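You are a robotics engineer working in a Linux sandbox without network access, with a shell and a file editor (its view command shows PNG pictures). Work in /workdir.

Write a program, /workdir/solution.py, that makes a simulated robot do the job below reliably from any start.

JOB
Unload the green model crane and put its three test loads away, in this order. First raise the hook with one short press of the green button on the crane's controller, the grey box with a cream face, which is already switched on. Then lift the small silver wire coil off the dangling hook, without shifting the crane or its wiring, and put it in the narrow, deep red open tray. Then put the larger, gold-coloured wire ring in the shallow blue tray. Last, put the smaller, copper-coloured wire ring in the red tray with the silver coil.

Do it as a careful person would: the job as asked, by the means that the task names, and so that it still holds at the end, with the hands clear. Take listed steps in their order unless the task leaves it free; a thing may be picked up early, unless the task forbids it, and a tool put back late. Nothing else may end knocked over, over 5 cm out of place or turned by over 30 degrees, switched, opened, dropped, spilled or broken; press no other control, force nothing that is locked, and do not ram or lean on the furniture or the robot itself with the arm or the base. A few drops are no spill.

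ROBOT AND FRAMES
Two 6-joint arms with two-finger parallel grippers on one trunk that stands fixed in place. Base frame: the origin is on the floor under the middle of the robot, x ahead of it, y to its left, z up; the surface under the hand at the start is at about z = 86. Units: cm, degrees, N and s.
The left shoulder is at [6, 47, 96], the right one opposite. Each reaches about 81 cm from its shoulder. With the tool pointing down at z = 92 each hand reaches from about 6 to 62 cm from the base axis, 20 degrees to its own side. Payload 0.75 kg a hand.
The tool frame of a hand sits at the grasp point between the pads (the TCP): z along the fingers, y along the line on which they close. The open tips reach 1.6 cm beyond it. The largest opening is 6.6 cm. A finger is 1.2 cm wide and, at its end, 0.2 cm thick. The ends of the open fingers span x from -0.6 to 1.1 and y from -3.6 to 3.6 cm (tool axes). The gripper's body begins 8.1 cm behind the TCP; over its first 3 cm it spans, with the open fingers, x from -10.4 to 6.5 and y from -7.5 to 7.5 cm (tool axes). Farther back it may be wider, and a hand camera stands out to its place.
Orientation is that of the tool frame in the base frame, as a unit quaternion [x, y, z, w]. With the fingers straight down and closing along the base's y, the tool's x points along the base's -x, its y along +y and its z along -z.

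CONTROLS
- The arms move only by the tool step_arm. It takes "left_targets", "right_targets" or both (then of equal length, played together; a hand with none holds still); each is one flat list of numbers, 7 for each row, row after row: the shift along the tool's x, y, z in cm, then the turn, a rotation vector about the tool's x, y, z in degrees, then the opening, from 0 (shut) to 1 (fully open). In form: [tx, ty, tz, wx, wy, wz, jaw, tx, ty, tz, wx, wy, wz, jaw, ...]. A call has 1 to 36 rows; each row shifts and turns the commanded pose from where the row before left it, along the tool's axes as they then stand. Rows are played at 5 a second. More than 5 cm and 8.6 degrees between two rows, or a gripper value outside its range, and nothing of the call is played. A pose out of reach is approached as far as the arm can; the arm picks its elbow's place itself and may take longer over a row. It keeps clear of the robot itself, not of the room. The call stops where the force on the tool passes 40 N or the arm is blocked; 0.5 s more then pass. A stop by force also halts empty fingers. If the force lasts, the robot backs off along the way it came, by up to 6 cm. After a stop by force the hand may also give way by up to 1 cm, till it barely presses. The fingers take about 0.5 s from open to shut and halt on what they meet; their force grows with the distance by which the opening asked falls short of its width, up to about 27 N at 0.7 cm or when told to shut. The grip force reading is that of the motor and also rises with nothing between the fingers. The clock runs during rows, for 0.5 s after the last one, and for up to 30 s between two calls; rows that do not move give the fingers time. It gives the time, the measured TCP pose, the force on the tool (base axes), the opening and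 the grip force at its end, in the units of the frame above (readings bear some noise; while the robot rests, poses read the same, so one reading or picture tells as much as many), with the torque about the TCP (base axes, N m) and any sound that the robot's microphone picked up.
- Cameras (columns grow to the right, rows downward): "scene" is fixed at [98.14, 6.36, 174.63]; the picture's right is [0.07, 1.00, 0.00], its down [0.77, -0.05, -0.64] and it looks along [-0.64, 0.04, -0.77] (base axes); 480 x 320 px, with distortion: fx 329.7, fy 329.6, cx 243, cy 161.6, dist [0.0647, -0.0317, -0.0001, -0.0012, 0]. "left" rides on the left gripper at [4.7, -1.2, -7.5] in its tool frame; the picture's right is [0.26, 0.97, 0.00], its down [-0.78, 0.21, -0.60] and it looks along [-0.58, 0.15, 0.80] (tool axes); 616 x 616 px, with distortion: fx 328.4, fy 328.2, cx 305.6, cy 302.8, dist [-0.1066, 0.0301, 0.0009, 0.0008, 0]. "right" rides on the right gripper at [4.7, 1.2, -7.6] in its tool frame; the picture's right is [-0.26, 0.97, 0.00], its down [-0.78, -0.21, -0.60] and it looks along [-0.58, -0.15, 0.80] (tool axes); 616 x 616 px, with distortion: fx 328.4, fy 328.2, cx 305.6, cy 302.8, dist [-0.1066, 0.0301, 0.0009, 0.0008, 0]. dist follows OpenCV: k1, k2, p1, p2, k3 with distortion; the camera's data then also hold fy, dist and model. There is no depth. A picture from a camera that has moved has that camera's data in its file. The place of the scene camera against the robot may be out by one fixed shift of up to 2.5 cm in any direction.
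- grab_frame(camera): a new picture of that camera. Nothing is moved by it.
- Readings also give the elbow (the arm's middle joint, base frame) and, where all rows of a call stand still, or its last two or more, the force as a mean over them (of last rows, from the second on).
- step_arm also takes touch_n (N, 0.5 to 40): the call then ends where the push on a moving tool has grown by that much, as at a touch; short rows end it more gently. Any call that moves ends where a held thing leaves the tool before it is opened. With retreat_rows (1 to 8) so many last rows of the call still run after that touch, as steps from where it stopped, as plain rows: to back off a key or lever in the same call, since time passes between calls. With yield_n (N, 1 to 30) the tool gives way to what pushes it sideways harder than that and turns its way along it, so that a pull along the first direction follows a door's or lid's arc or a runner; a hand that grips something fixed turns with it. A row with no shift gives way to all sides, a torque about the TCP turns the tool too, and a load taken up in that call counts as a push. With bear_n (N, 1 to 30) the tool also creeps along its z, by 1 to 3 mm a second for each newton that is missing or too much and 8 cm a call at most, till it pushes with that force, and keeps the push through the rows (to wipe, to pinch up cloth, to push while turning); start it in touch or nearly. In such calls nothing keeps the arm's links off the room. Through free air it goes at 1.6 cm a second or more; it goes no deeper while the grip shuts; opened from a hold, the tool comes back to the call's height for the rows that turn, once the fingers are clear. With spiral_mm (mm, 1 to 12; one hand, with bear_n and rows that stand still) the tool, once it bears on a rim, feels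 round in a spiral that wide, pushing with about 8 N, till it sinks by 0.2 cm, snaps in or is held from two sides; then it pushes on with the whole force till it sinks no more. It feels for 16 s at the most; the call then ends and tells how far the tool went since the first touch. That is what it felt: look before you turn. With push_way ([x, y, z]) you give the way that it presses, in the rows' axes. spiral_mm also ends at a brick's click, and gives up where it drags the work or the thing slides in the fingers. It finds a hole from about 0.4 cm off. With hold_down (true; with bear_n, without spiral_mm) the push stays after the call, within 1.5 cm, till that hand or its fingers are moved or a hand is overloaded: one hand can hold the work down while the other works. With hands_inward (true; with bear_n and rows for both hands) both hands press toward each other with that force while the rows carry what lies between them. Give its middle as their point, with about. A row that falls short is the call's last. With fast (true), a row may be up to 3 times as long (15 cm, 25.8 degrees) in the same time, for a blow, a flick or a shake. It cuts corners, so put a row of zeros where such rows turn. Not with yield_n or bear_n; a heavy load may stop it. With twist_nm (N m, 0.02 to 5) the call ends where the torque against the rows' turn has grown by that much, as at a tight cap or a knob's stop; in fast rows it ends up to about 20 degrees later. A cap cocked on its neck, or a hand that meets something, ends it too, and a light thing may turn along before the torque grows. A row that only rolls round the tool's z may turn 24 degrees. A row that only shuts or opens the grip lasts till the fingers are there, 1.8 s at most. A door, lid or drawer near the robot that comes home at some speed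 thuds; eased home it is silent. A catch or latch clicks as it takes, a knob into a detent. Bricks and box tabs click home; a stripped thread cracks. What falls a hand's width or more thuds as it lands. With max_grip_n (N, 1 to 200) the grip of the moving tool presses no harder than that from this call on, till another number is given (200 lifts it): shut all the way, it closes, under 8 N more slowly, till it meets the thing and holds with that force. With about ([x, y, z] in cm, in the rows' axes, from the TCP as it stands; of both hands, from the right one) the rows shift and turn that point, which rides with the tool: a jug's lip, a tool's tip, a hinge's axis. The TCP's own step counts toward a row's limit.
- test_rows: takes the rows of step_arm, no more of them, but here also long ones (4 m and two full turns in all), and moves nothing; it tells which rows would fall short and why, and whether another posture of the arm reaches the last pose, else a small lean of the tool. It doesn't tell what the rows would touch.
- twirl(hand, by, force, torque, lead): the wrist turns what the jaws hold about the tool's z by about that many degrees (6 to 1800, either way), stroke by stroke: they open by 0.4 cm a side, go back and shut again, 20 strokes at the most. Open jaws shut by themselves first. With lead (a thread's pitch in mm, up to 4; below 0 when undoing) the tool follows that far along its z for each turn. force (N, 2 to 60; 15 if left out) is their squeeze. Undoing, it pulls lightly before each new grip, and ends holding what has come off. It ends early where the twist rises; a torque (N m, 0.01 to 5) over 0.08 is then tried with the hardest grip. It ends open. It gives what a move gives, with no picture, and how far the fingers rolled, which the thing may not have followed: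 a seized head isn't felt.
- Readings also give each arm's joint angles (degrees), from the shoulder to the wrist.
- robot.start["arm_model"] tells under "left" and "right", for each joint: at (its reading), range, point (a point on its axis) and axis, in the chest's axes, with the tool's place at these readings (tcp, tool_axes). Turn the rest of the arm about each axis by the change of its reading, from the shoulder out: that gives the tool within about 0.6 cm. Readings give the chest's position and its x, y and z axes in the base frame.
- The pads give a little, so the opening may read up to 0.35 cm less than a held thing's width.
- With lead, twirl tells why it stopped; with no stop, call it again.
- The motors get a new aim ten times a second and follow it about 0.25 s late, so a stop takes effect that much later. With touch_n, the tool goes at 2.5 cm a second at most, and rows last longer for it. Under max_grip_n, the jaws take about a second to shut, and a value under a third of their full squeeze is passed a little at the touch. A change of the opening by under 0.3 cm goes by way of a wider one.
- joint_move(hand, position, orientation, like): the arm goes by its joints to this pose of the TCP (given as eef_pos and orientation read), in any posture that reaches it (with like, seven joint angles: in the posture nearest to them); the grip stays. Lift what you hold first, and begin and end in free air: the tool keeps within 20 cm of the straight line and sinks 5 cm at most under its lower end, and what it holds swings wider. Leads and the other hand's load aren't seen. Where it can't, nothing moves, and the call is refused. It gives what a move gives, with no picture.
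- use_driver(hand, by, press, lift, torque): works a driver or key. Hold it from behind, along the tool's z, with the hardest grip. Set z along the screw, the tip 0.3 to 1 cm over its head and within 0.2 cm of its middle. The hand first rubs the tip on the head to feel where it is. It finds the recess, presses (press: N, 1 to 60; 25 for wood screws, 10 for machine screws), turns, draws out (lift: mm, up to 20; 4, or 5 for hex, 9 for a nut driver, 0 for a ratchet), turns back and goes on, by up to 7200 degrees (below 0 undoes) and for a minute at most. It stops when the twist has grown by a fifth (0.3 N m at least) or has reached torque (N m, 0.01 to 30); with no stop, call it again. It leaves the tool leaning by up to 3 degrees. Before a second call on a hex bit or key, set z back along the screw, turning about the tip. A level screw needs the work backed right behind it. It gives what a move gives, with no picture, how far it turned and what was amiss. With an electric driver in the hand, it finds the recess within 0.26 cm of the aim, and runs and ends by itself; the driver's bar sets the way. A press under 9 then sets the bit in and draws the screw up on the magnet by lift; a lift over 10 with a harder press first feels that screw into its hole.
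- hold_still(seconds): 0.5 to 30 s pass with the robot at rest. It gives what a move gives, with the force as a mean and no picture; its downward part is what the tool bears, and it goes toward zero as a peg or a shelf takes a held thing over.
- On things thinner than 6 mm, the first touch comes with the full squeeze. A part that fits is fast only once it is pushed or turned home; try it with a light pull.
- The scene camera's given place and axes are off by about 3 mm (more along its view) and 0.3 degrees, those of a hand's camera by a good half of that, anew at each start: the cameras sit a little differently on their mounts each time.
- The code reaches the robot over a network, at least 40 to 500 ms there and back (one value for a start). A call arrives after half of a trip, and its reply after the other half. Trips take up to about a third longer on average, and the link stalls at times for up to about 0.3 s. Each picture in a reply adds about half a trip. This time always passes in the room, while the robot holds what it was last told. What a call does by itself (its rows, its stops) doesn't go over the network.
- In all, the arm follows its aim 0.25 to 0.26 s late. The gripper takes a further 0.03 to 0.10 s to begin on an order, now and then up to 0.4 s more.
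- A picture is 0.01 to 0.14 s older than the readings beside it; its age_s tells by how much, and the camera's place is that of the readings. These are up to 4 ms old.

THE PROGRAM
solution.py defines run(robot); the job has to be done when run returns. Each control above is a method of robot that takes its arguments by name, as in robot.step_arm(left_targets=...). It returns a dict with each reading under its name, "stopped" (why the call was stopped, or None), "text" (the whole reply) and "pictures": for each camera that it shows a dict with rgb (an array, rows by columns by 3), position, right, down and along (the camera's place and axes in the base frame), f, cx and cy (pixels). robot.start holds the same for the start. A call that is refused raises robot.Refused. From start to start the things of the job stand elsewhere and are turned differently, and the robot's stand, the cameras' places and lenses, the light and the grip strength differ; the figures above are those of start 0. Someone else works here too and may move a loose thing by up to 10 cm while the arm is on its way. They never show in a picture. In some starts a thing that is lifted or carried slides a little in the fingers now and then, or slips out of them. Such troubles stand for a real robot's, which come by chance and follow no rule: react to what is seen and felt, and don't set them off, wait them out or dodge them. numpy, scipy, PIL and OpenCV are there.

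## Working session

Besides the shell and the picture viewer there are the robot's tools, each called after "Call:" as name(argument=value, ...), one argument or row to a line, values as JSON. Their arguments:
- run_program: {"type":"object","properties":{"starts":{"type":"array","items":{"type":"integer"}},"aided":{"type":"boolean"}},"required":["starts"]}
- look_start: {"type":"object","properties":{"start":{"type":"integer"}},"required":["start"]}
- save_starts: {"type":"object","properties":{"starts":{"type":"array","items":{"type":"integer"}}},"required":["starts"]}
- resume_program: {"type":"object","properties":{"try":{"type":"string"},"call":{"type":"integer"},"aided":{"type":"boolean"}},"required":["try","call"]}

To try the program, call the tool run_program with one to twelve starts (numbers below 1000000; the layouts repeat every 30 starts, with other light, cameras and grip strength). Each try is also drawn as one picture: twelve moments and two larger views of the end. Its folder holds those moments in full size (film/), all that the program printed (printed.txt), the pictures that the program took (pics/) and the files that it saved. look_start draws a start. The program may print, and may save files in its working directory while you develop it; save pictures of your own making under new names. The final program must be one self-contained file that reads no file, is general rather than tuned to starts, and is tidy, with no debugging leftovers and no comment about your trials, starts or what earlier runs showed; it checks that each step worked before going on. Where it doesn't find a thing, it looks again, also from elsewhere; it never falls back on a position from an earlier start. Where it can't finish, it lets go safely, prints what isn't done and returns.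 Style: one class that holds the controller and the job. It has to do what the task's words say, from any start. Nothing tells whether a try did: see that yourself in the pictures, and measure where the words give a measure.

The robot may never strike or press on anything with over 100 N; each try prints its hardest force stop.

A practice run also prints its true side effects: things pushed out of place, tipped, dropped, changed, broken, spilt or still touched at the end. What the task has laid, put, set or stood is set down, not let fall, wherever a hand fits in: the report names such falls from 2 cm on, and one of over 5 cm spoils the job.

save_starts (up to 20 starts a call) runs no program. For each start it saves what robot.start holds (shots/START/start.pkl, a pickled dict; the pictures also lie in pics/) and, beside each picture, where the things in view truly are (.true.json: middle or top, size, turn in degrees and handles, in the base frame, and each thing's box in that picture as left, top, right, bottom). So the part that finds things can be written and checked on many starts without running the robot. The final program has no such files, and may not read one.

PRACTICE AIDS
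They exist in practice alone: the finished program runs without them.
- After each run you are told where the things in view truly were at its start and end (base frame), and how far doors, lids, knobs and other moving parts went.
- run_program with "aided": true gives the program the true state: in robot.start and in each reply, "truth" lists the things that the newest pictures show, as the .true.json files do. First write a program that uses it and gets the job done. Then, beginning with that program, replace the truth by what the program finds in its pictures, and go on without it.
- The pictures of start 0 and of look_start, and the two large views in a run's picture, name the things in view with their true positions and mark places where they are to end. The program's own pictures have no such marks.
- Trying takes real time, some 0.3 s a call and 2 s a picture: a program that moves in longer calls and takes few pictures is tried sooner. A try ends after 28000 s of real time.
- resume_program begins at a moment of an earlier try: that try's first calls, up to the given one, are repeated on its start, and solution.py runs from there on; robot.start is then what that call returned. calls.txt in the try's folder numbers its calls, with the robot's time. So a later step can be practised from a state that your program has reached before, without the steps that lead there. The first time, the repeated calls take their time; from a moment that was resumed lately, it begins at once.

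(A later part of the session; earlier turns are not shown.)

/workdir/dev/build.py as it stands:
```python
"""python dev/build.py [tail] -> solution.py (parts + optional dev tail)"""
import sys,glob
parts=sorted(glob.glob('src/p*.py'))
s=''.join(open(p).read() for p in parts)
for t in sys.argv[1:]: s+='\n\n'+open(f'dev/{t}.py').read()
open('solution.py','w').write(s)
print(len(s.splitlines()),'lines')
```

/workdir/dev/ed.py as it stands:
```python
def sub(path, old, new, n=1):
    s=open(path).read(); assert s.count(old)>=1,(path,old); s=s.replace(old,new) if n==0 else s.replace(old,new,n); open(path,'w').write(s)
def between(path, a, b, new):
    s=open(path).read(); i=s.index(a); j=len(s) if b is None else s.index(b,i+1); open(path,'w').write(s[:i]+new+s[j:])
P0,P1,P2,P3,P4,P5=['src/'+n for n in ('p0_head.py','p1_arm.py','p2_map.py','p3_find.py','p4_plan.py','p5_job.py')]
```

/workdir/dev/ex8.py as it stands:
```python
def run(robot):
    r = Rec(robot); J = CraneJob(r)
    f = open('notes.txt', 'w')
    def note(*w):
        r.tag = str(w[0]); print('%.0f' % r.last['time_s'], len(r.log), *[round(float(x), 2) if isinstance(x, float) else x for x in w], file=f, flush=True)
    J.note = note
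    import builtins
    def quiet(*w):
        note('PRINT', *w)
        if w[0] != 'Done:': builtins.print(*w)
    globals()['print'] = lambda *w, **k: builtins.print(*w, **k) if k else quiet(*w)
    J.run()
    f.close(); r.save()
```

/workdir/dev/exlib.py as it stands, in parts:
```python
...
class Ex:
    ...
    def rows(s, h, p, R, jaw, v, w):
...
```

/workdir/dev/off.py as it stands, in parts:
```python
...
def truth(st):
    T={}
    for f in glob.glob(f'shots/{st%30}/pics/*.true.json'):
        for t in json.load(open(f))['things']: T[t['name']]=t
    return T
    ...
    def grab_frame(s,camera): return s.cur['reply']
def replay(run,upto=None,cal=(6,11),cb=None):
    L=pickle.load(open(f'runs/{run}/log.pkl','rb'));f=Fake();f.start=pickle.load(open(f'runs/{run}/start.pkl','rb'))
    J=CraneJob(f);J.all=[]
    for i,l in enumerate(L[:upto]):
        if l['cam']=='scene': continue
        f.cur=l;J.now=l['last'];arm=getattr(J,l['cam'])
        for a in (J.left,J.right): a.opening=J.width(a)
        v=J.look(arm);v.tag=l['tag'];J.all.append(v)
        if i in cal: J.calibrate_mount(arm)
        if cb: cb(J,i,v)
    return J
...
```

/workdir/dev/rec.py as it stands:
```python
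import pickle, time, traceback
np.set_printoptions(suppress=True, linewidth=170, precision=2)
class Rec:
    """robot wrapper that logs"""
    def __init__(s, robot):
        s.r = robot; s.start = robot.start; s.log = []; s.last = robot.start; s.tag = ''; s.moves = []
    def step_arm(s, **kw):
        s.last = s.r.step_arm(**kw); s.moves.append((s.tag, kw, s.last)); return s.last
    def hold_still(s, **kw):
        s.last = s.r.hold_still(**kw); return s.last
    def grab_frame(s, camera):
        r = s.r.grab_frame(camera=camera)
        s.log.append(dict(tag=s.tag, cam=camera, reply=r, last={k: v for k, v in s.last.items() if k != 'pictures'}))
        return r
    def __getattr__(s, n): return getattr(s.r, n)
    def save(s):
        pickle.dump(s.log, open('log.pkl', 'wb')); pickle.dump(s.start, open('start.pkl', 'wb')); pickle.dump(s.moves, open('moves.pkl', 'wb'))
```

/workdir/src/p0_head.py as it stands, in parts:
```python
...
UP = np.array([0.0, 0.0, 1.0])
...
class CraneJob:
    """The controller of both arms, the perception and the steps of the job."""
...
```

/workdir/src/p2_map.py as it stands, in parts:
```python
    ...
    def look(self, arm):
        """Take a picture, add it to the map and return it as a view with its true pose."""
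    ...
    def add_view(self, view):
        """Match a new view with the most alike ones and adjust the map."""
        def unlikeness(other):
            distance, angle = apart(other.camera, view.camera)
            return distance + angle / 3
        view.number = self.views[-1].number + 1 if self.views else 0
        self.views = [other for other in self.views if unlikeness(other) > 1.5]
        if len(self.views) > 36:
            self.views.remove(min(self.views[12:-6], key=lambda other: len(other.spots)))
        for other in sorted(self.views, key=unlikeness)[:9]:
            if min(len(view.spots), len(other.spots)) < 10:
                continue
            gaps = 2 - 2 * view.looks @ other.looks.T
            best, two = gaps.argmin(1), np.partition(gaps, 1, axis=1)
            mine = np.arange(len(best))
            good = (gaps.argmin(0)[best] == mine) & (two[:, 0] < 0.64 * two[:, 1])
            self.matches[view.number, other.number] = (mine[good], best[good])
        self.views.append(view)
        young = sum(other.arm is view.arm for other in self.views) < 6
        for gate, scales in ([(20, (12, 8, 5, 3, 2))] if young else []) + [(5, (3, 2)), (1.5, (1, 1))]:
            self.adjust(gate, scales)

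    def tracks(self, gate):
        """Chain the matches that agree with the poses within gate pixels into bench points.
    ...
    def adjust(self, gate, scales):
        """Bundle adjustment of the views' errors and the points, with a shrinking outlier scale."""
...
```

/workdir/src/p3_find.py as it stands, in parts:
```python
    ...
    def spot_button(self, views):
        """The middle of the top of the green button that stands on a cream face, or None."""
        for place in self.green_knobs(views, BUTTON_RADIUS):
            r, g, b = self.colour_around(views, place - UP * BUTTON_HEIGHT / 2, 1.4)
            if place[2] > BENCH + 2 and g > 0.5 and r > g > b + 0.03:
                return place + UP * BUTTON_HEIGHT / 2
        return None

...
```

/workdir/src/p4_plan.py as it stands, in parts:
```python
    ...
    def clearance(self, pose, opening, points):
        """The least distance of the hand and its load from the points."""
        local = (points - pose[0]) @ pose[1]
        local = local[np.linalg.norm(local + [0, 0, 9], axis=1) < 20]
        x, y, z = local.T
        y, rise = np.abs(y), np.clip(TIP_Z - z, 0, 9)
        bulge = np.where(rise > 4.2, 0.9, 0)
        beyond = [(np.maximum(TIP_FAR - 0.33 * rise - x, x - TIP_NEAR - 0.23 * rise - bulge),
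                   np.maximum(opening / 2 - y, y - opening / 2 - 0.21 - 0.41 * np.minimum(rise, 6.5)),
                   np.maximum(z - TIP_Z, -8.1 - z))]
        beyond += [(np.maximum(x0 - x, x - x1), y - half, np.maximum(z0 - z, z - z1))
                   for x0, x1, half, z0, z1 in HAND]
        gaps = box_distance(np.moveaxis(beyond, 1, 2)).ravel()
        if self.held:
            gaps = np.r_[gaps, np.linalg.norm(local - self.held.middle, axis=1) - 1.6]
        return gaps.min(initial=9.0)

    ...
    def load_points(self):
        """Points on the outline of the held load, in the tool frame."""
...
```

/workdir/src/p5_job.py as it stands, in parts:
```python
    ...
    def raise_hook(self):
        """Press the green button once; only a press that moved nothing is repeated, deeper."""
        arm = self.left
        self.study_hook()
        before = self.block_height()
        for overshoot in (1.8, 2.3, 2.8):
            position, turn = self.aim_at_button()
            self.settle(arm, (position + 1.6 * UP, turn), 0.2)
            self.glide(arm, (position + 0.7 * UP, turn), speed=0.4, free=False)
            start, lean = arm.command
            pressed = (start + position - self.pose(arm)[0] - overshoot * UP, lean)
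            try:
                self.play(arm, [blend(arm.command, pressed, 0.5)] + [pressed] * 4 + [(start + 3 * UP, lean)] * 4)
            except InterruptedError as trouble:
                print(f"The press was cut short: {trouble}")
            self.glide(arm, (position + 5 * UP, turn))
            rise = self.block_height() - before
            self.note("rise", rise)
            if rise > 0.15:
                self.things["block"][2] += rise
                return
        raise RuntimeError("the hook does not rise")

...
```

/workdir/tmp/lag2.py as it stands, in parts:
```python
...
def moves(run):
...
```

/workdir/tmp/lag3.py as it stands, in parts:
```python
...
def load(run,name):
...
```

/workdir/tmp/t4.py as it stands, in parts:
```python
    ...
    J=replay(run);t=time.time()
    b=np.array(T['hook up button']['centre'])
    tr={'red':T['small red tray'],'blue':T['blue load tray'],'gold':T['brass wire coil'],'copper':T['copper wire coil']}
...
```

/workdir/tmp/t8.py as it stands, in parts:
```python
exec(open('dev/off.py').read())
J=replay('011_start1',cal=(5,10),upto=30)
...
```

```bash
cd /workdir; python - <<'E'
exec(open('dev/ed.py').read())
sub(P2,'''        for gate, scales in ([(20, (12, 8, 5, 3, 2))] if young else []) + [(5, (3, 2)), (1.5, (1, 1))]:
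            self.adjust(gate, scales)
''','''        stages = [(80, (50, 36, 25, 17, 12)), (20, (8, 5, 3, 2)), (5, (3, 2)), (1.5, (1, 1))]
        for gate, scales in stages if young else stages[2:]:
            self.adjust(gate, scales)
''')
E
cat > tmp/t9.py <<'E'
exec(open('dev/off.py').read())
for run in sys.argv[1:]:
    t=time.time();errs=[]
    J=replay(run,cal=(5,10),upto=11,cb=lambda J,i,v: errs.append(v.error.copy()))
    owner,point,spots,points=J.tracks(1.5)
    T=truth(int(run.split('start')[1]));b=J.spot_button(J.views)
    late=np.array([np.linalg.norm((e-v.error)[3:]) for e,v in zip(errs,J.all)])
    print(run[4:],np.bincount(owner),late.round(0).astype(int),J.all[3].error[3:].round(1),J.all[8].error[3:].round(1),None if b is None else (b-T['hook up button']['handles'][0]).round(1),'%.0fs'%(time.time()-t))
E
(python tmp/t9.py 013_start{46,34,43,59,54,42} > tmp/a.txt &  python tmp/t9.py 013_start{47,41} 012_start{1,3,8} 011_start10 009_start27 > tmp/b.txt; wait); cat tmp/a.txt tmp/b.txt
```

```text
start46 [ 37 187  95 103 170  89  73  55  67  72  58] [4 2 1 0 0 0 6 2 1 1 0] [ 1.9 -0.9 -3. ] [-4.6  4.7  3.1] [ 0.1 -0.3  0.2] 7s
start34 [ 56 209 114  79 185  91  58  71  46  68  66] [3 1 1 1 1 1 3 1 0 0 0] [3.  0.  0.9] [ 3.9 -2.2  0.2] [-0.2  1.3 -0. ] 6s
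start43 [109 238 122  98 224 120  50  70  78  88  89] [ 3  1  0  2  1  0 10  6  2  1  0] [ 2.2  1.1 -1.4] [-0.7  0.4  2.9] [-0.2  0.3  0.2] 7s
start59 [ 54 144  94  63 146  62  53  77  67  62  77] [6 2 2 2 2 2 7 2 1 1 0] [ 4.4  3.6 -2.1] [ 1.5 -0.1 -2.8] [-0.4  0.6  0. ] 6s
start54 [ 54 143  83  65 122  73  90  58  79  88  77] [4 1 1 1 1 1 3 1 2 2 0] [ 0.8 -1.8  3.7] [-0.9  3.4  2.7] [-0.5  0.5  0.2] 6s
start42 [ 86 195 105  85 205 102  60  77  76  64  74] [3 1 0 1 1 1 8 2 2 0 0] [ 2.3  0.2 -1.2] [ 0.6 -1.3 -1.3] [-0.1  0.1  0.1] 7s
start47 [ 47 166  98  71 149  60  61  64  59  76  74] [3 2 2 2 1 1 3 7 4 2 0] [ 1.8  1.2 -2. ] [ 0.8 -0.6 -0.1] [-0.4  0.3  0.1] 7s
start41 [ 72 196 114  63 172  78  65  61  59  78  85] [2 1 1 1 1 1 2 1 0 1 0] [-0.3  0.4  2.3] [-0.6  2.8  2.1] [-0.6  0.2 -0.2] 7s
start1 [ 66 192 130  64 158  79  41  66  73  57  90] [4 1 2 1 1 1 1 3 1 0 0] [-0.5  3.6 -1.9] [ 1.5 -1.6  0.8] [-1.1 -0.   0.2] 7s
start3 [114 241 127  98 240 122  48  79  83  97  87] [3 1 1 2 0 0 0 2 1 0 0] [ 2.2  1.7 -1.6] [0.6 0.6 0.3] None 6s
start8 [ 79 203 110  69 205  66  46  87  84  76  94] [4 3 3 3 2 2 3 4 1 1 0] [ 1.2  3.1 -2.6] [-3.1 -0.1  2.1] [ 0.1 -0.   0.2] 6s
start10 [122 205 122  89 203  86  58  88  92  88  96] [5 3 2 2 1 1 7 1 2 1 0] [0.8 4.1 1.4] [ 6.  -3.1 -6.3] [-0.8  0.9  0. ] 7s
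start27 [117 242 125 119 245 112  97 154  81  91  99] [1 1 1 1 1 1 3 3 1 1 0] [-0.1  0.6 -0.5] [ 3.2 -0.5 -0.9] [-1.2  0.7  0.3] 5s
```

```bash
cd /workdir; cat > tmp/mv.py <<'E'
import sys,pickle,numpy as np
np.set_printoptions(suppress=True,linewidth=170,precision=2)
run=sys.argv[1];t0,t1=float(sys.argv[2]),float(sys.argv[3])
for tag,kw,r in pickle.load(open(f'runs/{run}/moves.pkl','rb')):
    if t0<=r['time_s']<=t1:
        a='left' if 'left_targets' in kw else 'right';rows=np.reshape(kw[a+'_targets'],(-1,7))
        print('%.1f'%r['time_s'],tag[:8],a[0],len(rows),rows[:,:3].sum(0),np.array(r[a+'_eef_pos']),np.array(r[a+'_force']).round(0),r[a+'_gripper_width'],(r['stopped'] or '')[:40])
E
python tmp/mv.py 013_start34 88 134
```

```text
91.1 hook l 8 [-0.01  0.26  2.33] [54.36 14.62 94.54] [-7.  6. -5.] 0.03 
92.9 hook l 4 [ 0.09  0.03 -0.03] [54.29 14.74 94.53] [ 7. -6.  0.] 0.03 
94.6 hook l 4 [0.44 0.1  1.02] [54.27 14.75 93.96] [13. -9.  6.] 0.03 
96.2 hook l 10 [-0.87 -0.22 -2.86] [54.2  14.64 92.62] [-0.  1.  0.] 0.02 stopped in row 4 (left hand): the force 
98.6 PRINT l 7 [-1.78 -0.28 -5.89] [54.38 15.07 98.08] [-1.  0. -3.] 0.0 
101.6 PRINT l 2 [0. 0. 0.] [54.38 15.07 98.09] [ 17. -10.   7.] 4.97 
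104.7 PRINT l 10 [ -8.63 -12.71   0.41] [ 54.34   0.27 103.36] [10. -9.  2.] 4.97 
108.2 PRINT l 6 [-3.06  1.21 -5.79] [ 53.54   2.87 109.43] [-12.   8. -10.] 4.97 
111.0 PRINT r 2 [0. 0. 0.] [ 57.88 -10.1   97.96] [1. 1. 0.] 2.0 
113.7 PRINT r 8 [-0.56 -0.97  2.25] [59.75 -9.14 96.21] [ 6.  4. -1.] 2.0 
118.0 PRINT r 9 [-0.24 -0.45  2.49] [61.28 -7.45 94.63] [-5. -2. -2.] 2.0 
119.8 PRINT r 4 [-0.06  0.08 -0.08] [61.1  -7.46 94.91] [-10.  -6.  -4.] 2.0 
122.4 PRINT r 8 [-0.12 -0.08  1.85] [61.84 -6.03 93.54] [19. 10.  1.] 2.0 
124.1 PRINT r 4 [-0.04  0.03 -0.07] [61.75 -6.06 93.96] [-9. -5. -3.] 2.0 
126.9 PRINT r 6 [0. 0. 0.] [61.89 -6.   94.2 ] [-17.  -9.   0.] 0.27 
131.3 grip r 17 [-2.15  1.49 -1.62] [60.72 -5.51 95.16] [28. 14. -0.] 0.27 
133.9 grip r 8 [1.85 0.01 0.02] [59.91 -6.42 95.42] [-14.  -6.  -3.] 0.27 
```

```bash
cd /workdir; python - <<'E'
exec(open('dev/ed.py').read())
sub(P3,'g > 0.5 and r > g > b + 0.03:','g > 0.5 and r > max(g - 0.04, b + 0.02):')
sub(P5,'for overshoot in (1.8, 2.3, 2.8):','for overshoot in (1.2, 1.7, 2.2):')
sub(P5,'[(start + 3 * UP, lean)] * 4','[(pressed[0] + 4.5 * UP, lean)] * 4')
sub(P4,'''            gaps = np.r_[gaps, np.linalg.norm(local - self.held.middle, axis=1) - 1.6]
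''','''            gaps = np.r_[gaps, cKDTree(self.load_points()).query(local)[0]]
''')
sub('dev/rec.py',"s.log.append(dict(tag=s.tag,","s.log.append(dict(held=copy.deepcopy(s.job.held), things=copy.deepcopy(s.job.things), hangs=s.job.coil_hangs, tag=s.tag,")
sub('dev/rec.py',"import pickle,","import copy, pickle,")
sub('dev/ex8.py',"J = CraneJob(r)","J = r.job = CraneJob(r)")
sub('dev/off.py',"        v=J.look(arm);","        J.held=l.get('held');J.things=l.get('things',J.things)\n        v=J.look(arm);v.held=J.held;v.things=J.things;v.truth={t['name']:t for t in l['reply'].get('truth',[])};")
sub('dev/off.py',"cal=(6,11)","cal=(5,10)")
E
python dev/build.py rec ex8
cat > tmp/sum.py <<'E'
import sys,glob,re
for d in sorted(glob.glob(f'runs/{sys.argv[1]}_start*'),key=lambda s:int(s.split('start')[1])):
    L=open(d+'/notes.txt').read().splitlines();o=[]
    for l in L:
        w=l.split(' ',2)[-1]
        if w.startswith(('rise','pinch','unhook','lost','slide','hang')): o.append(re.sub(r'\s+',' ',w))
        elif w.startswith('release at') or w.startswith('touch'):
            v=[float(x) for x in re.findall(r'-?\d+\.\d*',w)]
            if max(map(abs,v))>0.2: o.append(w)
        elif w.startswith('release'): o.append('m'+w.split()[1])
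        elif w.startswith('in tray'): o.append('in'+' '.join(w.split()[3:]))
        elif 'None' in w or ('PRINT' in w and 'Done' not in w): o.append(l[:110])
    print(d[5:],' | '.join(o))
E
```

```text
1392 lines
```

Call:
run_program(
  starts=[46,60,62,65,66,67,69,74,75,78],
  aided=true,
)

```text
start 46: the program ran to its end; ended at 272 s after 124 calls; force stops 1, the hardest at 40 N; side effects: none; picture: runs/014_start46/film.png
truly, at the start (base frame, cm): hook up button middle [49.2, 20.0, 90.3], slid to -0.0 (shut 0.0, open 0.3); solder coil middle [57.3, -0.5, 91.7], turned -118.0 degrees; small red tray middle [41.2, 0.8, 87.0], turned 129.0 degrees; brass wire coil middle [37.7, -17.0, 86.2], turned -90.0 degrees; blue load tray middle [30.2, 3.2, 86.4], turned -31.0 degrees; copper wire coil middle [42.7, -7.0, 86.2], turned -90.0 degrees; blue shop towel middle [32.3, 66.3, 86.1]; crane controller plug middle [50.3, 74.0, 90.3], turned -90.0 degrees; crane controller cord middle [46.7, 55.1, 87.0]; hoist line middle [57.3, -0.5, 96.3], slid to 0.0 (shut -4.4, open 6.9); crane hook middle [57.3, -0.5, 93.7], turned to -0.0 degrees (shut -100.0, open 100.0); connector box middle [55.2, -0.9, 88.0], turned -85.0 degrees; soldering iron rest middle [62.1, 59.0, 88.3], turned -90.0 degrees; control cable middle [51.7, 7.3, 86.3]; crane boom middle [62.0, -5.4, 95.2], turned to -0.0 degrees (shut 0.0, open 360.0); soldering iron middle [62.6, 59.0, 89.7], turned 180.0 degrees
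truly, at the end (base frame, cm): hook up button middle [49.2, 20.0, 90.3], slid to -0.0 (shut 0.0, open 0.3); solder coil middle [41.0, 0.5, 86.6], turned -94.0 degrees; small red tray middle [41.2, 0.8, 87.0], turned 129.0 degrees; brass wire coil middle [30.0, 3.4, 86.6], turned -67.0 degrees; blue load tray middle [30.2, 3.2, 86.4], turned -32.0 degrees; copper wire coil middle [41.5, 1.2, 86.8], turned 169.0 degrees; swing left button middle [49.2, 27.4, 90.3], slid to -0.0 (shut 0.0, open 0.3); swing right button middle [49.2, 24.4, 90.3], slid to -0.0 (shut 0.0, open 0.3); crane power switch middle [52.9, 27.1, 90.3], turned to 12.0 degrees (shut -12.0, open 12.0); crane controller cord middle [46.7, 55.1, 87.0]; crane controller middle [50.8, 22.2, 88.0], turned -90.0 degrees; hook down button middle [49.2, 17.0, 90.3], slid to -0.0 (shut 0.0, open 0.3); practice circuit board middle [56.8, 42.0, 86.5], turned -90.0 degrees; speed dial middle [52.7, 17.5, 90.7], turned to -0.0 degrees (shut -60.0, open 60.0); cell tester middle [51.5, -44.5, 87.1], turned -90.0 degrees; blue shop towel middle [32.3, 66.3, 86.1]
truly, parts that move: hook up button slides from 0 (shut) to 3 (open) mm: -0 at the start, -0 to -0 on the way, -0 at the end; hoist line slides from -44 (shut) to 69 (open) mm: 0 at the start, -13 to 0 on the way, -13 at the end; crane hook turns from -100 (shut) to 100 (open) degrees: -0 at the start, -0.9 to -0 on the way, -0.9 at the end; crane boom turns from 0 (shut) to 360 (open) degrees: -0 at the start, -0 to -0 on the way, -0 at the end; swing left button slides from 0 (shut) to 3 (open) mm: -0 at the start, -0 to -0 on the way, -0 at the end; swing right button slides from 0 (shut) to 3 (open) mm: -0 at the start, -0 to -0 on the way, -0 at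 the end; crane power switch turns from -12 (shut) to 12 (open) degrees: 12 at the start, 12 to 12 on the way, 12 at the end; hook down button slides from 0 (shut) to 3 (open) mm: -0 at the start, -0 to -0 on the way, -0 at the end
Stopping: stopped in row 7 (right hand): the force on the tool passed its limit at 40 N (the readings are from after the stop); the commanded pose is now the measured one. Not done: put the copper load in the red tray

start 60: the program ran to its end; ended at 233 s after 113 calls; force stops 0; side effects: none; picture: runs/014_start60/film.png
truly, at the start (base frame, cm): hook up button middle [54.2, 10.0, 90.3], slid to -0.0 (shut 0.0, open 0.3); solder coil middle [62.3, -10.5, 91.7], turned -118.0 degrees; small red tray middle [31.1, -9.6, 87.0], turned 2.0 degrees; brass wire coil middle [42.7, -27.0, 86.2], turned -90.0 degrees; blue load tray middle [41.5, -10.3, 86.4], turned -47.0 degrees; copper wire coil middle [47.7, -17.0, 86.2], turned -90.0 degrees; blue shop towel middle [37.3, 56.3, 86.1]; crane controller plug middle [55.3, 64.0, 90.3], turned -90.0 degrees; crane controller cord middle [51.7, 45.1, 87.0]; steel rule middle [62.3, -21.7, 86.0], turned -77.0 degrees; crane boom middle [67.0, -15.4, 95.2], turned to -0.0 degrees (shut 0.0, open 360.0); soldering iron rest middle [67.1, 49.0, 88.3], turned -90.0 degrees; big flat screwdriver middle [68.0, -34.8, 87.5], turned 63.0 degrees; cell tester middle [56.5, -54.5, 87.1], turned -90.0 degrees; connector box middle [60.2, -10.9, 88.0], turned -85.0 degrees; soldering iron middle [67.6, 49.0, 89.7], turned 180.0 degrees
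truly, at the end (base frame, cm): hook up button middle [54.2, 10.0, 90.3], slid to -0.0 (shut 0.0, open 0.3); solder coil middle [31.1, -9.5, 86.6], turned -141.0 degrees; small red tray middle [31.1, -9.6, 87.0], turned 2.0 degrees; brass wire coil middle [41.4, -10.2, 86.6], turned -86.0 degrees; blue load tray middle [41.5, -10.3, 86.4], turned -46.0 degrees; copper wire coil middle [31.0, -9.3, 86.9], turned -136.0 degrees; blue shop towel middle [37.3, 56.3, 86.1]; crane controller cord middle [51.7, 45.1, 87.0]; hoist line middle [62.3, -10.5, 97.5], slid to -1.19 (shut -4.4, open 6.9); swing left button middle [54.2, 17.4, 90.3], slid to -0.0 (shut 0.0, open 0.3); crane hook middle [62.3, -10.5, 94.9], turned to -0.3 degrees (shut -100.0, open 100.0); connector box middle [60.2, -10.9, 88.0], turned -85.0 degrees; steel rule middle [62.3, -21.7, 86.0], turned -77.0 degrees; swing right button middle [54.2, 14.4, 90.3], slid to -0.0 (shut 0.0, open 0.3); control cable middle [56.7, -2.7, 86.3]; practice circuit board middle [61.8, 32.0, 86.5], turned -90.0 degrees
truly, parts that move: hook up button slides from 0 (shut) to 3 (open) mm: -0 at the start, -0 to -0 on the way, -0 at the end; crane boom turns from 0 (shut) to 360 (open) degrees: -0 at the start, -0 to -0 on the way, -0 at the end; swing left button slides from 0 (shut) to 3 (open) mm: -0 at the start, -0 to -0 on the way, -0 at the end; swing right button slides from 0 (shut) to 3 (open) mm: -0 at the start, -0 to -0 on the way, -0 at the end; crane power switch turns from -12 (shut) to 12 (open) degrees: 12 at the start, 12 to 12 on the way, 12 at the end; hoist line slides from -44 (shut) to 69 (open) mm: 0 at the start, -11.9 to 0 on the way, -11.9 at the end; crane hook turns from -100 (shut)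 to 100 (open) degrees: -0 at the start, -0.3 to 0.5 on the way, -0.3 at the end; hook down button slides from 0 (shut) to 3 (open) mm: -0 at the start, -0 to -0 on the way, -0 at the end

start 62: the program ran to its end; ended at 98 s after 53 calls; force stops 0; side effects: none; picture: runs/014_start62/film.png
truly, at the start (base frame, cm): hook up button middle [54.2, 5.0, 90.3], slid to -0.0 (shut 0.0, open 0.3); solder coil middle [62.3, -15.5, 91.7], turned -118.0 degrees; small red tray middle [33.5, -7.6, 87.0], turned 10.0 degrees; brass wire coil middle [42.7, -32.0, 86.2], turned -90.0 degrees; blue load tray middle [42.5, -12.6, 86.4], turned 114.0 degrees; copper wire coil middle [47.7, -22.0, 86.2], turned -90.0 degrees; crane controller plug middle [55.3, 59.0, 90.3], turned -90.0 degrees; blue shop towel middle [37.3, 51.3, 86.1]; crane controller cord middle [51.7, 40.1, 87.0]; soldering iron rest middle [67.1, 44.0, 88.3], turned -90.0 degrees; solder reel middle [73.0, 56.0, 87.4], turned -90.0 degrees; soldering iron middle [67.7, 44.0, 89.7], turned 180.0 degrees; crane hook middle [62.3, -15.5, 93.7], turned to -0.0 degrees (shut -100.0, open 100.0); connector box middle [60.2, -15.9, 88.0], turned -85.0 degrees; control cable middle [56.7, -7.7, 86.3]; hook down button middle [54.2, 2.0, 90.3], slid to -0.0 (shut 0.0, open 0.3)
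truly, at the end (base frame, cm): hook up button middle [54.2, 5.0, 90.3], slid to -0.0 (shut 0.0, open 0.3); solder coil middle [62.3, -15.5, 92.4], turned -118.0 degrees; small red tray middle [33.5, -7.6, 87.0], turned 10.0 degrees; brass wire coil middle [42.7, -32.0, 86.2], turned -90.0 degrees; blue load tray middle [42.5, -12.6, 86.4], turned 114.0 degrees; copper wire coil middle [47.7, -22.0, 86.2], turned -90.0 degrees; blue shop towel middle [37.3, 51.3, 86.1]; crane controller cord middle [51.7, 40.1, 87.0]; connector box middle [60.2, -15.9, 88.0], turned -85.0 degrees; crane controller plug middle [55.3, 59.0, 90.3], turned -90.0 degrees; control cable middle [56.7, -7.7, 86.3]; steel rule middle [62.3, -26.7, 86.0], turned -77.0 degrees; crane boom middle [67.0, -20.4, 95.2], turned to -0.0 degrees (shut 0.0, open 360.0); driver board middle [62.2, -13.1, 87.0], turned -90.0 degrees; hook down button middle [54.2, 2.0, 90.3], slid to -0.0 (shut 0.0, open 0.3); swing left button middle [54.2, 12.4, 90.3], slid to -0.0 (shut 0.0, open 0.3)
truly, parts that move: hook up button slides from 0 (shut) to 3 (open) mm: -0 at the start, -0 to -0 on the way, -0 at the end; crane hook turns from -100 (shut) to 100 (open) degrees: -0 at the start, -0 to -0 on the way, -0 at the end; hook down button slides from 0 (shut) to 3 (open) mm: -0 at the start, -0 to -0 on the way, -0 at the end; swing left button slides from 0 (shut) to 3 (open) mm: -0 at the start, -0 to -0 on the way, -0 at the end; swing right button slides from 0 (shut) to 3 (open) mm: -0 at the start, -0 to -0 on the way, -0 at the end; crane power switch turns from -12 (shut) to 12 (open) degrees: 12 at the start, 12 to 12 on the way, 12 at the end; soldering station switch turns from -12 (shut) to 12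 (open) degrees: -12 at the start, -12 to -12 on the way, -12 at the end; crane boom turns from 0 (shut) to 360 (open) degrees: -0 at the start, -0 to -0 on the way, -0 at the end
Stopping: the left camera cannot see the hook. Not done: put the silver load in the red tray; put the gold load in the blue tray; put the copper load in the red tray

start 65: the program ran to its end; ended at 263 s after 135 calls; force stops 0; side effects: none; picture: runs/014_start65/film.png
truly, at the start (base frame, cm): hook up button middle [54.2, 15.0, 90.3], slid to -0.0 (shut 0.0, open 0.3); solder coil middle [62.3, -5.5, 91.7], turned -118.0 degrees; small red tray middle [40.5, -3.0, 87.0], turned 152.0 degrees; brass wire coil middle [42.7, -22.0, 86.2], turned -90.0 degrees; blue load tray middle [31.5, -5.8, 86.4], turned 18.0 degrees; copper wire coil middle [47.7, -12.0, 86.2], turned -90.0 degrees; blue shop towel middle [37.3, 61.3, 86.1]; crane controller plug middle [55.3, 69.0, 90.3], turned -90.0 degrees; crane controller cord middle [51.7, 50.1, 87.0]; hoist line middle [62.3, -5.5, 96.3], slid to 0.0 (shut -4.4, open 6.9); soldering iron rest middle [67.1, 54.0, 88.3], turned -90.0 degrees; crane hook middle [62.3, -5.5, 93.7], turned to -0.0 degrees (shut -100.0, open 100.0); soldering iron middle [67.6, 54.0, 89.7], turned 180.0 degrees; solder reel middle [73.0, 66.0, 87.4], turned -90.0 degrees; connector box middle [60.2, -5.9, 88.0], turned -85.0 degrees; steel rule middle [62.3, -16.7, 86.0], turned -77.0 degrees
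truly, at the end (base frame, cm): hook up button middle [54.2, 15.0, 90.3], slid to -0.0 (shut 0.0, open 0.3); solder coil middle [40.4, -2.7, 86.6], turned 178.0 degrees; small red tray middle [40.6, -3.0, 87.0], turned 151.0 degrees; brass wire coil middle [31.4, -5.9, 86.6], turned -41.0 degrees; blue load tray middle [31.5, -5.8, 86.4], turned 18.0 degrees; copper wire coil middle [40.6, -3.3, 86.9], turned 12.0 degrees; crane controller cord middle [51.7, 50.1, 87.0]; blue shop towel middle [37.3, 61.3, 86.1]; swing left button middle [54.2, 22.4, 90.3], slid to -0.0 (shut 0.0, open 0.3); swing right button middle [54.2, 19.4, 90.3], slid to -0.0 (shut 0.0, open 0.3); crane power switch middle [57.9, 22.1, 90.3], turned to 12.0 degrees (shut -12.0, open 12.0); hoist line middle [62.4, -5.5, 99.6], slid to -0.44 (shut -1.5, open 2.4); steel rule middle [62.3, -16.7, 86.0], turned -77.0 degrees; hoist line middle [62.4, -5.5, 98.5], slid to -0.87 (shut -3.0, open 4.6); hoist line middle [62.4, -5.5, 97.6], slid to -1.31 (shut -4.4, open 6.9); practice circuit board middle [61.8, 37.0, 86.5], turned -90.0 degrees
truly, parts that move: hook up button slides from 0 (shut) to 3 (open) mm: -0 at the start, -0 to -0 on the way, -0 at the end; hoist line slides from -44 (shut) to 69 (open) mm: 0 at the start, -13.1 to 0 on the way, -13.1 at the end; crane hook turns from -100 (shut) to 100 (open) degrees: -0 at the start, -0 to 2.5 on the way, 2.5 at the end; swing left button slides from 0 (shut) to 3 (open) mm: -0 at the start, -0 to -0 on the way, -0 at the end; swing right button slides from 0 (shut) to 3 (open) mm: -0 at the start, -0 to -0 on the way, -0 at the end; crane power switch turns from -12 (shut) to 12 (open) degrees: 12 at the start, 12 to 12 on the way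, 12 at the end; hook down button slides from 0 (shut) to 3 (open) mm: -0 at the start, -0 to -0 on the way, -0 at the end; crane boom turns from 0 (shut) to 360 (open) degrees: -0 at the start, -0 to -0 on the way, -0 at the end

start 66: the program ran to its end; ended at 246 s after 130 calls; force stops 0; side effects: none; picture: runs/014_start66/film.png
truly, at the start (base frame, cm): hook up button middle [54.2, 15.0, 90.3], slid to -0.0 (shut 0.0, open 0.3); solder coil middle [62.3, -5.5, 91.7], turned -118.0 degrees; small red tray middle [31.5, 6.9, 87.0], turned 140.0 degrees; brass wire coil middle [42.7, -22.0, 86.2], turned -90.0 degrees; blue load tray middle [37.8, -20.6, 86.4], turned 179.0 degrees; copper wire coil middle [47.7, -12.0, 86.2], turned -90.0 degrees; blue shop towel middle [37.3, 61.3, 86.1]; crane controller plug middle [55.3, 69.0, 90.3], turned -90.0 degrees; crane controller cord middle [51.7, 50.1, 87.0]; soldering iron rest middle [67.1, 54.0, 88.3], turned -90.0 degrees; soldering iron middle [67.6, 54.0, 89.7], turned 180.0 degrees; connector box middle [60.2, -5.9, 88.0], turned -85.0 degrees; solder reel middle [73.0, 66.0, 87.4], turned -90.0 degrees; steel rule middle [62.3, -16.7, 86.0], turned -77.0 degrees; crane boom middle [67.0, -10.4, 95.2], turned to -0.0 degrees (shut 0.0, open 360.0); control cable middle [56.7, 2.3, 86.3]
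truly, at the end (base frame, cm): hook up button middle [54.2, 15.0, 90.3], slid to -0.0 (shut 0.0, open 0.3); solder coil middle [31.1, 6.1, 86.6], turned -81.0 degrees; small red tray middle [31.5, 6.9, 87.0], turned 140.0 degrees; brass wire coil middle [38.0, -20.6, 86.6], turned 33.0 degrees; blue load tray middle [37.8, -20.6, 86.4], turned 179.0 degrees; copper wire coil middle [31.6, 6.8, 86.8], turned 0.0 degrees; crane controller cord middle [51.7, 50.1, 87.0]; blue shop towel middle [37.3, 61.3, 86.1]; swing left button middle [54.2, 22.4, 90.3], slid to -0.0 (shut 0.0, open 0.3); swing right button middle [54.2, 19.4, 90.3], slid to -0.0 (shut 0.0, open 0.3); crane power switch middle [57.9, 22.1, 90.3], turned to 12.0 degrees (shut -12.0, open 12.0); hoist line middle [62.3, -5.4, 99.5], slid to -0.37 (shut -1.5, open 2.4); steel rule middle [62.3, -16.7, 86.0], turned -77.0 degrees; hoist line middle [62.3, -5.4, 98.4], slid to -0.74 (shut -3.0, open 4.6); practice circuit board middle [61.8, 37.0, 86.5], turned -90.0 degrees; hoist line middle [62.3, -5.4, 97.4], slid to -1.11 (shut -4.4, open 6.9)
truly, parts that move: hook up button slides from 0 (shut) to 3 (open) mm: -0 at the start, -0 to -0 on the way, -0 at the end; crane boom turns from 0 (shut) to 360 (open) degrees: -0 at the start, -0 to -0 on the way, 0 at the end; swing left button slides from 0 (shut) to 3 (open) mm: -0 at the start, -0 to -0 on the way, -0 at the end; swing right button slides from 0 (shut) to 3 (open) mm: -0 at the start, -0 to -0 on the way, -0 at the end; crane power switch turns from -12 (shut) to 12 (open) degrees: 12 at the start, 12 to 12 on the way, 12 at the end; hook down button slides from 0 (shut) to 3 (open) mm: -0 at the start, -0 to -0 on the way, -0 at the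 end; speed dial turns from -60 (shut) to 60 (open) degrees: -0 at the start, -0 to -0 on the way, -0 at the end; hoist line slides from -44 (shut) to 69 (open) mm: 0 at the start, -16.6 to 0 on the way, -11.1 at the end

start 67: the program ran to its end; ended at 256 s after 131 calls; force stops 0; side effects: none; picture: runs/014_start67/film.png
truly, at the start (base frame, cm): hook up button middle [49.2, 15.0, 90.3], slid to -0.0 (shut 0.0, open 0.3); solder coil middle [57.3, -5.5, 91.7], turned -118.0 degrees; small red tray middle [46.3, -3.1, 87.0], turned 20.0 degrees; brass wire coil middle [37.7, -22.0, 86.2], turned -90.0 degrees; blue load tray middle [30.5, -16.8, 86.4], turned 177.0 degrees; copper wire coil middle [42.7, -12.0, 86.2], turned -90.0 degrees; crane controller plug middle [50.3, 69.0, 90.3], turned -90.0 degrees; blue shop towel middle [32.3, 61.3, 86.1]; crane controller cord middle [46.7, 50.1, 87.0]; soldering iron rest middle [62.1, 54.0, 88.3], turned -90.0 degrees; connector box middle [55.2, -5.9, 88.0], turned -85.0 degrees; crane boom middle [62.0, -10.4, 95.2], turned to -0.0 degrees (shut 0.0, open 360.0); soldering iron middle [62.6, 54.0, 89.7], turned 180.0 degrees; steel rule middle [57.3, -16.7, 86.0], turned -77.0 degrees; solder reel middle [68.0, 66.0, 87.4], turned -90.0 degrees; model crane middle [61.4, -12.0, 89.8], turned -90.0 degrees
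truly, at the end (base frame, cm): hook up button middle [49.2, 15.0, 90.3], slid to -0.0 (shut 0.0, open 0.3); solder coil middle [45.8, -2.5, 86.6], turned 170.0 degrees; small red tray middle [46.3, -3.1, 87.0], turned 20.0 degrees; brass wire coil middle [30.1, -17.0, 86.6], turned -72.0 degrees; blue load tray middle [30.5, -16.8, 86.4], turned 177.0 degrees; copper wire coil middle [46.2, -2.7, 86.9], turned -120.0 degrees; crane controller cord middle [46.7, 50.1, 87.0]; swing left button middle [49.2, 22.4, 90.3], slid to -0.0 (shut 0.0, open 0.3); swing right button middle [49.2, 19.4, 90.3], slid to -0.0 (shut 0.0, open 0.3); hoist line middle [57.3, -5.4, 100.5], turned to 0.1 degrees (shut -80.0, open 80.0); hoist line middle [57.3, -5.4, 99.6], slid to -0.44 (shut -1.5, open 2.4); hoist line middle [57.3, -5.4, 98.5], slid to -0.87 (shut -3.0, open 4.6); crane power switch middle [52.9, 22.1, 90.3], turned to 12.0 degrees (shut -12.0, open 12.0); hoist line middle [57.3, -5.4, 97.6], slid to -1.31 (shut -4.4, open 6.9); steel rule middle [57.3, -16.7, 86.0], turned -77.0 degrees; crane hook middle [57.3, -5.4, 95.0], turned to 4.0 degrees (shut -100.0, open 100.0)
truly, parts that move: hook up button slides from 0 (shut) to 3 (open) mm: -0 at the start, -0 to -0 on the way, -0 at the end; crane boom turns from 0 (shut) to 360 (open) degrees: -0 at the start, -0 to -0 on the way, 0 at the end; swing left button slides from 0 (shut) to 3 (open) mm: -0 at the start, -0 to -0 on the way, -0 at the end; swing right button slides from 0 (shut) to 3 (open) mm: -0 at the start, -0 to -0 on the way, -0 at the end; crane power switch turns from -12 (shut) to 12 (open) degrees: 12 at the start, 12 to 12 on the way, 12 at the end; hook down button slides from 0 (shut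) to 3 (open) mm: -0 at the start, -0 to -0 on the way, -0 at the end; speed dial turns from -60 (shut) to 60 (open) degrees: -0 at the start, -0 to -0 on the way, -0 at the end; hoist line slides from -44 (shut) to 69 (open) mm: 0 at the start, -13.1 to 0 on the way, -13.1 at the end

start 69: the program ran to its end; ended at 277 s after 134 calls; force stops 0; side effects: none; picture: runs/014_start69/film.png
truly, at the start (base frame, cm): hook up button middle [54.2, 15.0, 90.3], slid to -0.0 (shut 0.0, open 0.3); solder coil middle [62.3, -5.5, 91.7], turned -118.0 degrees; small red tray middle [50.0, -5.6, 87.0], turned -136.0 degrees; brass wire coil middle [42.7, -22.0, 86.2], turned -90.0 degrees; blue load tray middle [31.2, -0.3, 86.4], turned -87.0 degrees; copper wire coil middle [47.7, -12.0, 86.2], turned -90.0 degrees; blue shop towel middle [37.3, 61.3, 86.1]; crane controller plug middle [55.3, 69.0, 90.3], turned -90.0 degrees; crane controller cord middle [51.7, 50.1, 87.0]; hoist line middle [62.3, -5.5, 96.3], slid to 0.0 (shut -4.4, open 6.9); crane hook middle [62.3, -5.5, 93.7], turned to -0.0 degrees (shut -100.0, open 100.0); connector box middle [60.2, -5.9, 88.0], turned -85.0 degrees; control cable middle [56.7, 2.3, 86.3]; steel rule middle [62.3, -16.7, 86.0], turned -77.0 degrees; crane boom middle [67.0, -10.4, 95.2], turned to -0.0 degrees (shut 0.0, open 360.0); driver board middle [62.2, -3.1, 87.0], turned -90.0 degrees
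truly, at the end (base frame, cm): hook up button middle [54.2, 15.0, 90.3], slid to -0.0 (shut 0.0, open 0.3); solder coil middle [50.3, -5.7, 86.6], turned -95.0 degrees; small red tray middle [50.0, -5.6, 87.0], turned -136.0 degrees; brass wire coil middle [31.2, -0.2, 86.6], turned -122.0 degrees; blue load tray middle [31.2, -0.3, 86.4], turned -87.0 degrees; crane controller cord middle [51.7, 50.1, 87.0]; blue shop towel middle [37.3, 61.3, 86.1]; swing left button middle [54.2, 22.4, 90.3], slid to -0.0 (shut 0.0, open 0.3); swing right button middle [54.2, 19.4, 90.3], slid to -0.0 (shut 0.0, open 0.3); crane power switch middle [57.9, 22.1, 90.3], turned to 12.0 degrees (shut -12.0, open 12.0); practice circuit board middle [61.8, 37.0, 86.5], turned -90.0 degrees; steel rule middle [62.3, -16.7, 86.0], turned -77.0 degrees; hoist line middle [62.4, -5.4, 99.5], slid to -0.39 (shut -1.5, open 2.4); hoist line middle [62.4, -5.4, 98.5], slid to -0.79 (shut -3.0, open 4.6); hoist line middle [62.4, -5.4, 97.5], slid to -1.18 (shut -4.4, open 6.9); crane controller middle [55.8, 17.2, 88.0], turned -90.0 degrees
truly, parts that move: hook up button slides from 0 (shut) to 3 (open) mm: -0 at the start, -0 to -0 on the way, -0 at the end; hoist line slides from -44 (shut) to 69 (open) mm: 0 at the start, -11.8 to 0 on the way, -11.8 at the end; crane hook turns from -100 (shut) to 100 (open) degrees: -0 at the start, -0.3 to 4.9 on the way, 4.9 at the end; crane boom turns from 0 (shut) to 360 (open) degrees: -0 at the start, -0 to -0 on the way, -0 at the end; swing left button slides from 0 (shut) to 3 (open) mm: -0 at the start, -0 to -0 on the way, -0 at the end; swing right button slides from 0 (shut) to 3 (open) mm: -0 at the start, -0 to -0 on the way, -0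 at the end; crane power switch turns from -12 (shut) to 12 (open) degrees: 12 at the start, 12 to 12 on the way, 12 at the end; hook down button slides from 0 (shut) to 3 (open) mm: -0 at the start, -0 to -0 on the way, -0 at the end

start 74: the program ran to its end; ended at 231 s after 123 calls; force stops 0; side effects: none; picture: runs/014_start74/film.png
truly, at the start (base frame, cm): hook up button middle [54.2, 10.0, 90.3], slid to -0.0 (shut 0.0, open 0.3); solder coil middle [62.3, -10.5, 91.7], turned -118.0 degrees; small red tray middle [48.5, -3.2, 87.0], turned 84.0 degrees; brass wire coil middle [42.7, -27.0, 86.2], turned -90.0 degrees; blue load tray middle [35.6, -12.3, 86.4], turned -24.0 degrees; copper wire coil middle [47.7, -17.0, 86.2], turned -90.0 degrees; blue shop towel middle [37.3, 56.3, 86.1]; crane controller plug middle [55.3, 64.0, 90.3], turned -90.0 degrees; crane controller cord middle [51.7, 45.1, 87.0]; hoist line middle [62.3, -10.5, 96.3], slid to 0.0 (shut -4.4, open 6.9); crane hook middle [62.3, -10.5, 93.7], turned to -0.0 degrees (shut -100.0, open 100.0); connector box middle [60.2, -10.9, 88.0], turned -85.0 degrees; control cable middle [56.7, -2.7, 86.3]; soldering iron rest middle [67.1, 49.0, 88.3], turned -90.0 degrees; crane boom middle [67.0, -15.4, 95.2], turned to -0.0 degrees (shut 0.0, open 360.0); steel rule middle [62.3, -21.7, 86.0], turned -77.0 degrees
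truly, at the end (base frame, cm): hook up button middle [54.2, 10.0, 90.3], slid to -0.0 (shut 0.0, open 0.3); solder coil middle [48.6, -3.1, 86.6], turned -143.0 degrees; small red tray middle [48.5, -3.2, 87.0], turned 84.0 degrees; brass wire coil middle [35.3, -12.4, 86.6], turned -77.0 degrees; blue load tray middle [35.6, -12.3, 86.4], turned -24.0 degrees; blue shop towel middle [37.3, 56.3, 86.1]; crane controller cord middle [51.7, 45.1, 87.0]; hoist line middle [62.3, -10.4, 98.4], slid to -0.74 (shut -3.0, open 4.6); swing left button middle [54.2, 17.4, 90.3], slid to -0.0 (shut 0.0, open 0.3); hoist line middle [62.3, -10.4, 97.4], slid to -1.1 (shut -4.4, open 6.9); crane hook middle [62.3, -10.4, 94.8], turned to 0.2 degrees (shut -100.0, open 100.0); connector box middle [60.2, -10.9, 88.0], turned -85.0 degrees; steel rule middle [62.3, -21.7, 86.0], turned -77.0 degrees; swing right button middle [54.2, 14.4, 90.3], slid to -0.0 (shut 0.0, open 0.3); practice circuit board middle [61.8, 32.0, 86.5], turned -90.0 degrees; crane power switch middle [57.9, 17.1, 90.3], turned to 12.0 degrees (shut -12.0, open 12.0)
truly, parts that move: hook up button slides from 0 (shut) to 3 (open) mm: -0 at the start, -0 to -0 on the way, -0 at the end; hoist line slides from -44 (shut) to 69 (open) mm: 0 at the start, -11 to 0 on the way, -11 at the end; crane hook turns from -100 (shut) to 100 (open) degrees: -0 at the start, -0 to 0.3 on the way, 0.2 at the end; crane boom turns from 0 (shut) to 360 (open) degrees: -0 at the start, -0 to -0 on the way, 0 at the end; swing left button slides from 0 (shut) to 3 (open) mm: -0 at the start, -0 to -0 on the way, -0 at the end; swing right button slides from 0 (shut) to 3 (open) mm: -0 at the start, -0 to -0 on the way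, -0 at the end; crane power switch turns from -12 (shut) to 12 (open) degrees: 12 at the start, 12 to 12 on the way, 12 at the end; hook down button slides from 0 (shut) to 3 (open) mm: -0 at the start, -0 to -0 on the way, -0 at the end

start 75: the program ran to its end; ended at 235 s after 119 calls; force stops 0; side effects: none; picture: runs/014_start75/film.png
truly, at the start (base frame, cm): hook up button middle [54.2, 10.0, 90.3], slid to -0.0 (shut 0.0, open 0.3); solder coil middle [62.3, -10.5, 91.7], turned -118.0 degrees; small red tray middle [48.5, -8.4, 87.0], turned 12.0 degrees; brass wire coil middle [42.7, -27.0, 86.2], turned -90.0 degrees; blue load tray middle [41.2, -15.4, 86.4], turned -159.0 degrees; copper wire coil middle [47.7, -17.0, 86.2], turned -90.0 degrees; blue shop towel middle [37.3, 56.3, 86.1]; crane controller plug middle [55.3, 64.0, 90.3], turned -90.0 degrees; crane controller cord middle [51.7, 45.1, 87.0]; hoist line middle [62.3, -10.5, 96.3], slid to 0.0 (shut -4.4, open 6.9); crane hook middle [62.3, -10.5, 93.7], turned to -0.0 degrees (shut -100.0, open 100.0); connector box middle [60.2, -10.9, 88.0], turned -85.0 degrees; steel rule middle [62.3, -21.7, 86.0], turned -77.0 degrees; crane boom middle [67.0, -15.4, 95.2], turned to -0.0 degrees (shut 0.0, open 360.0); control cable middle [56.7, -2.7, 86.3]; model crane middle [66.4, -17.0, 89.8], turned -90.0 degrees
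truly, at the end (base frame, cm): hook up button middle [54.2, 10.0, 90.3], slid to -0.0 (shut 0.0, open 0.3); solder coil middle [48.8, -8.5, 86.6], turned -111.0 degrees; small red tray middle [48.5, -8.4, 87.0], turned 12.0 degrees; brass wire coil middle [41.1, -15.6, 86.6], turned -42.0 degrees; blue load tray middle [41.2, -15.4, 86.4], turned -159.0 degrees; blue shop towel middle [37.3, 56.3, 86.1]; crane controller cord middle [51.7, 45.1, 87.0]; hoist line middle [62.3, -10.4, 97.5], slid to -1.16 (shut -4.4, open 6.9); swing left button middle [54.2, 17.4, 90.3], slid to -0.0 (shut 0.0, open 0.3); crane hook middle [62.3, -10.4, 94.9], turned to 1.1 degrees (shut -100.0, open 100.0); connector box middle [60.2, -10.9, 88.0], turned -85.0 degrees; steel rule middle [62.3, -21.7, 86.0], turned -77.0 degrees; swing right button middle [54.2, 14.4, 90.3], slid to -0.0 (shut 0.0, open 0.3); practice circuit board middle [61.8, 32.0, 86.5], turned -90.0 degrees; control cable middle [56.7, -2.7, 86.3]; crane power switch middle [57.9, 17.1, 90.3], turned to 12.0 degrees (shut -12.0, open 12.0)
truly, parts that move: hook up button slides from 0 (shut) to 3 (open) mm: -0 at the start, -0 to -0 on the way, -0 at the end; hoist line slides from -44 (shut) to 69 (open) mm: 0 at the start, -11.6 to 0 on the way, -11.6 at the end; crane hook turns from -100 (shut) to 100 (open) degrees: -0 at the start, -0.8 to 1.1 on the way, 1.1 at the end; crane boom turns from 0 (shut) to 360 (open) degrees: -0 at the start, -0 to -0 on the way, -0 at the end; swing left button slides from 0 (shut) to 3 (open) mm: -0 at the start, -0 to -0 on the way, -0 at the end; swing right button slides from 0 (shut) to 3 (open) mm: -0 at the start, -0 to -0 on the way, -0 at the end; crane power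 switch turns from -12 (shut) to 12 (open) degrees: 12 at the start, 12 to 12 on the way, 12 at the end; hook down button slides from 0 (shut) to 3 (open) mm: -0 at the start, -0 to -0 on the way, -0 at the end

start 78: the program ran to its end; ended at 186 s after 86 calls; force stops 1, the hardest at 40 N; side effects: none; picture: runs/014_start78/film.png
truly, at the start (base frame, cm): hook up button middle [49.2, 10.0, 90.3], slid to -0.0 (shut 0.0, open 0.3); solder coil middle [57.3, -10.5, 91.7], turned -118.0 degrees; small red tray middle [45.4, -12.5, 87.0], turned 39.0 degrees; brass wire coil middle [37.7, -27.0, 86.2], turned -90.0 degrees; blue load tray middle [37.0, -18.5, 86.4], turned -15.0 degrees; crane controller plug middle [50.3, 64.0, 90.3], turned -90.0 degrees; blue shop towel middle [32.3, 56.3, 86.1]; crane controller cord middle [46.7, 45.1, 87.0]; crane boom middle [62.0, -15.4, 95.2], turned to -0.0 degrees (shut 0.0, open 360.0); steel rule middle [57.3, -21.7, 86.0], turned -77.0 degrees; soldering iron rest middle [62.1, 49.0, 88.3], turned -90.0 degrees; connector box middle [55.2, -10.9, 88.0], turned -85.0 degrees; soldering iron middle [62.6, 49.0, 89.7], turned 180.0 degrees; solder reel middle [68.0, 61.0, 87.4], turned -90.0 degrees; model crane middle [61.4, -17.0, 89.8], turned -90.0 degrees; slewing gear middle [61.2, -15.0, 88.1], turned to -0.0 degrees (shut 0.0, open 360.0)
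truly, at the end (base frame, cm): hook up button middle [49.2, 10.0, 90.3], slid to -0.0 (shut 0.0, open 0.3); solder coil middle [57.3, -10.5, 93.0], turned -118.0 degrees; small red tray middle [45.4, -12.5, 87.0], turned 39.0 degrees; brass wire coil middle [37.7, -27.0, 86.2], turned -90.0 degrees; blue load tray middle [37.0, -18.5, 86.4], turned -15.0 degrees; crane controller cord middle [46.7, 45.1, 87.0]; hoist line middle [57.3, -10.5, 100.5], turned to -0.0 degrees (shut -80.0, open 80.0); hoist line middle [57.3, -10.5, 99.6], slid to -0.42 (shut -1.5, open 2.4); hoist line middle [57.3, -10.5, 98.5], slid to -0.84 (shut -3.0, open 4.6); crane hook middle [57.3, -10.5, 95.0], turned to -0.0 degrees (shut -100.0, open 100.0); connector box middle [55.2, -10.9, 88.0], turned -85.0 degrees; steel rule middle [57.3, -21.7, 86.0], turned -77.0 degrees; swing left button middle [49.2, 17.4, 90.3], slid to -0.0 (shut 0.0, open 0.3); crane boom middle [62.0, -15.4, 95.2], turned to -0.0 degrees (shut 0.0, open 360.0); practice circuit board middle [56.8, 32.0, 86.5], turned -90.0 degrees; control cable middle [51.7, -2.7, 86.3]
truly, parts that move: hook up button slides from 0 (shut) to 3 (open) mm: -0 at the start, -0 to -0 on the way, -0 at the end; crane boom turns from 0 (shut) to 360 (open) degrees: -0 at the start, -0 to -0 on the way, -0 at the end; slewing gear turns from 0 (shut) to 360 (open) degrees: -0 at the start, -0 to -0 on the way, -0 at the end; swing left button slides from 0 (shut) to 3 (open) mm: -0 at the start, -0 to -0 on the way, -0 at the end; swing right button slides from 0 (shut) to 3 (open) mm: -0 at the start, -0 to -0 on the way, -0 at the end; crane power switch turns from -12 (shut) to 12 (open) degrees: 12 at the start, 12 to 12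 on the way, 12 at the end; hoist line slides from -15 (shut) to 24 (open) mm: 0 at the start, -4.2 to 0 on the way, -4.2 at the end; hoist line slides from -30 (shut) to 46 (open) mm: 0 at the start, -8.4 to 0 on the way, -8.4 at the end
Looking again: the hook is not where it was
Looking again: stopped in row 15 (right hand): the force on the tool passed its limit at 40 N (the readings are from after the stop) (hand on the other arm); the commanded pose is now the measured one
Stopping: the left camera cannot see the hook. Not done: put the silver load in the red tray; put the gold load in the blue tray; put the copper load in the red tray
```

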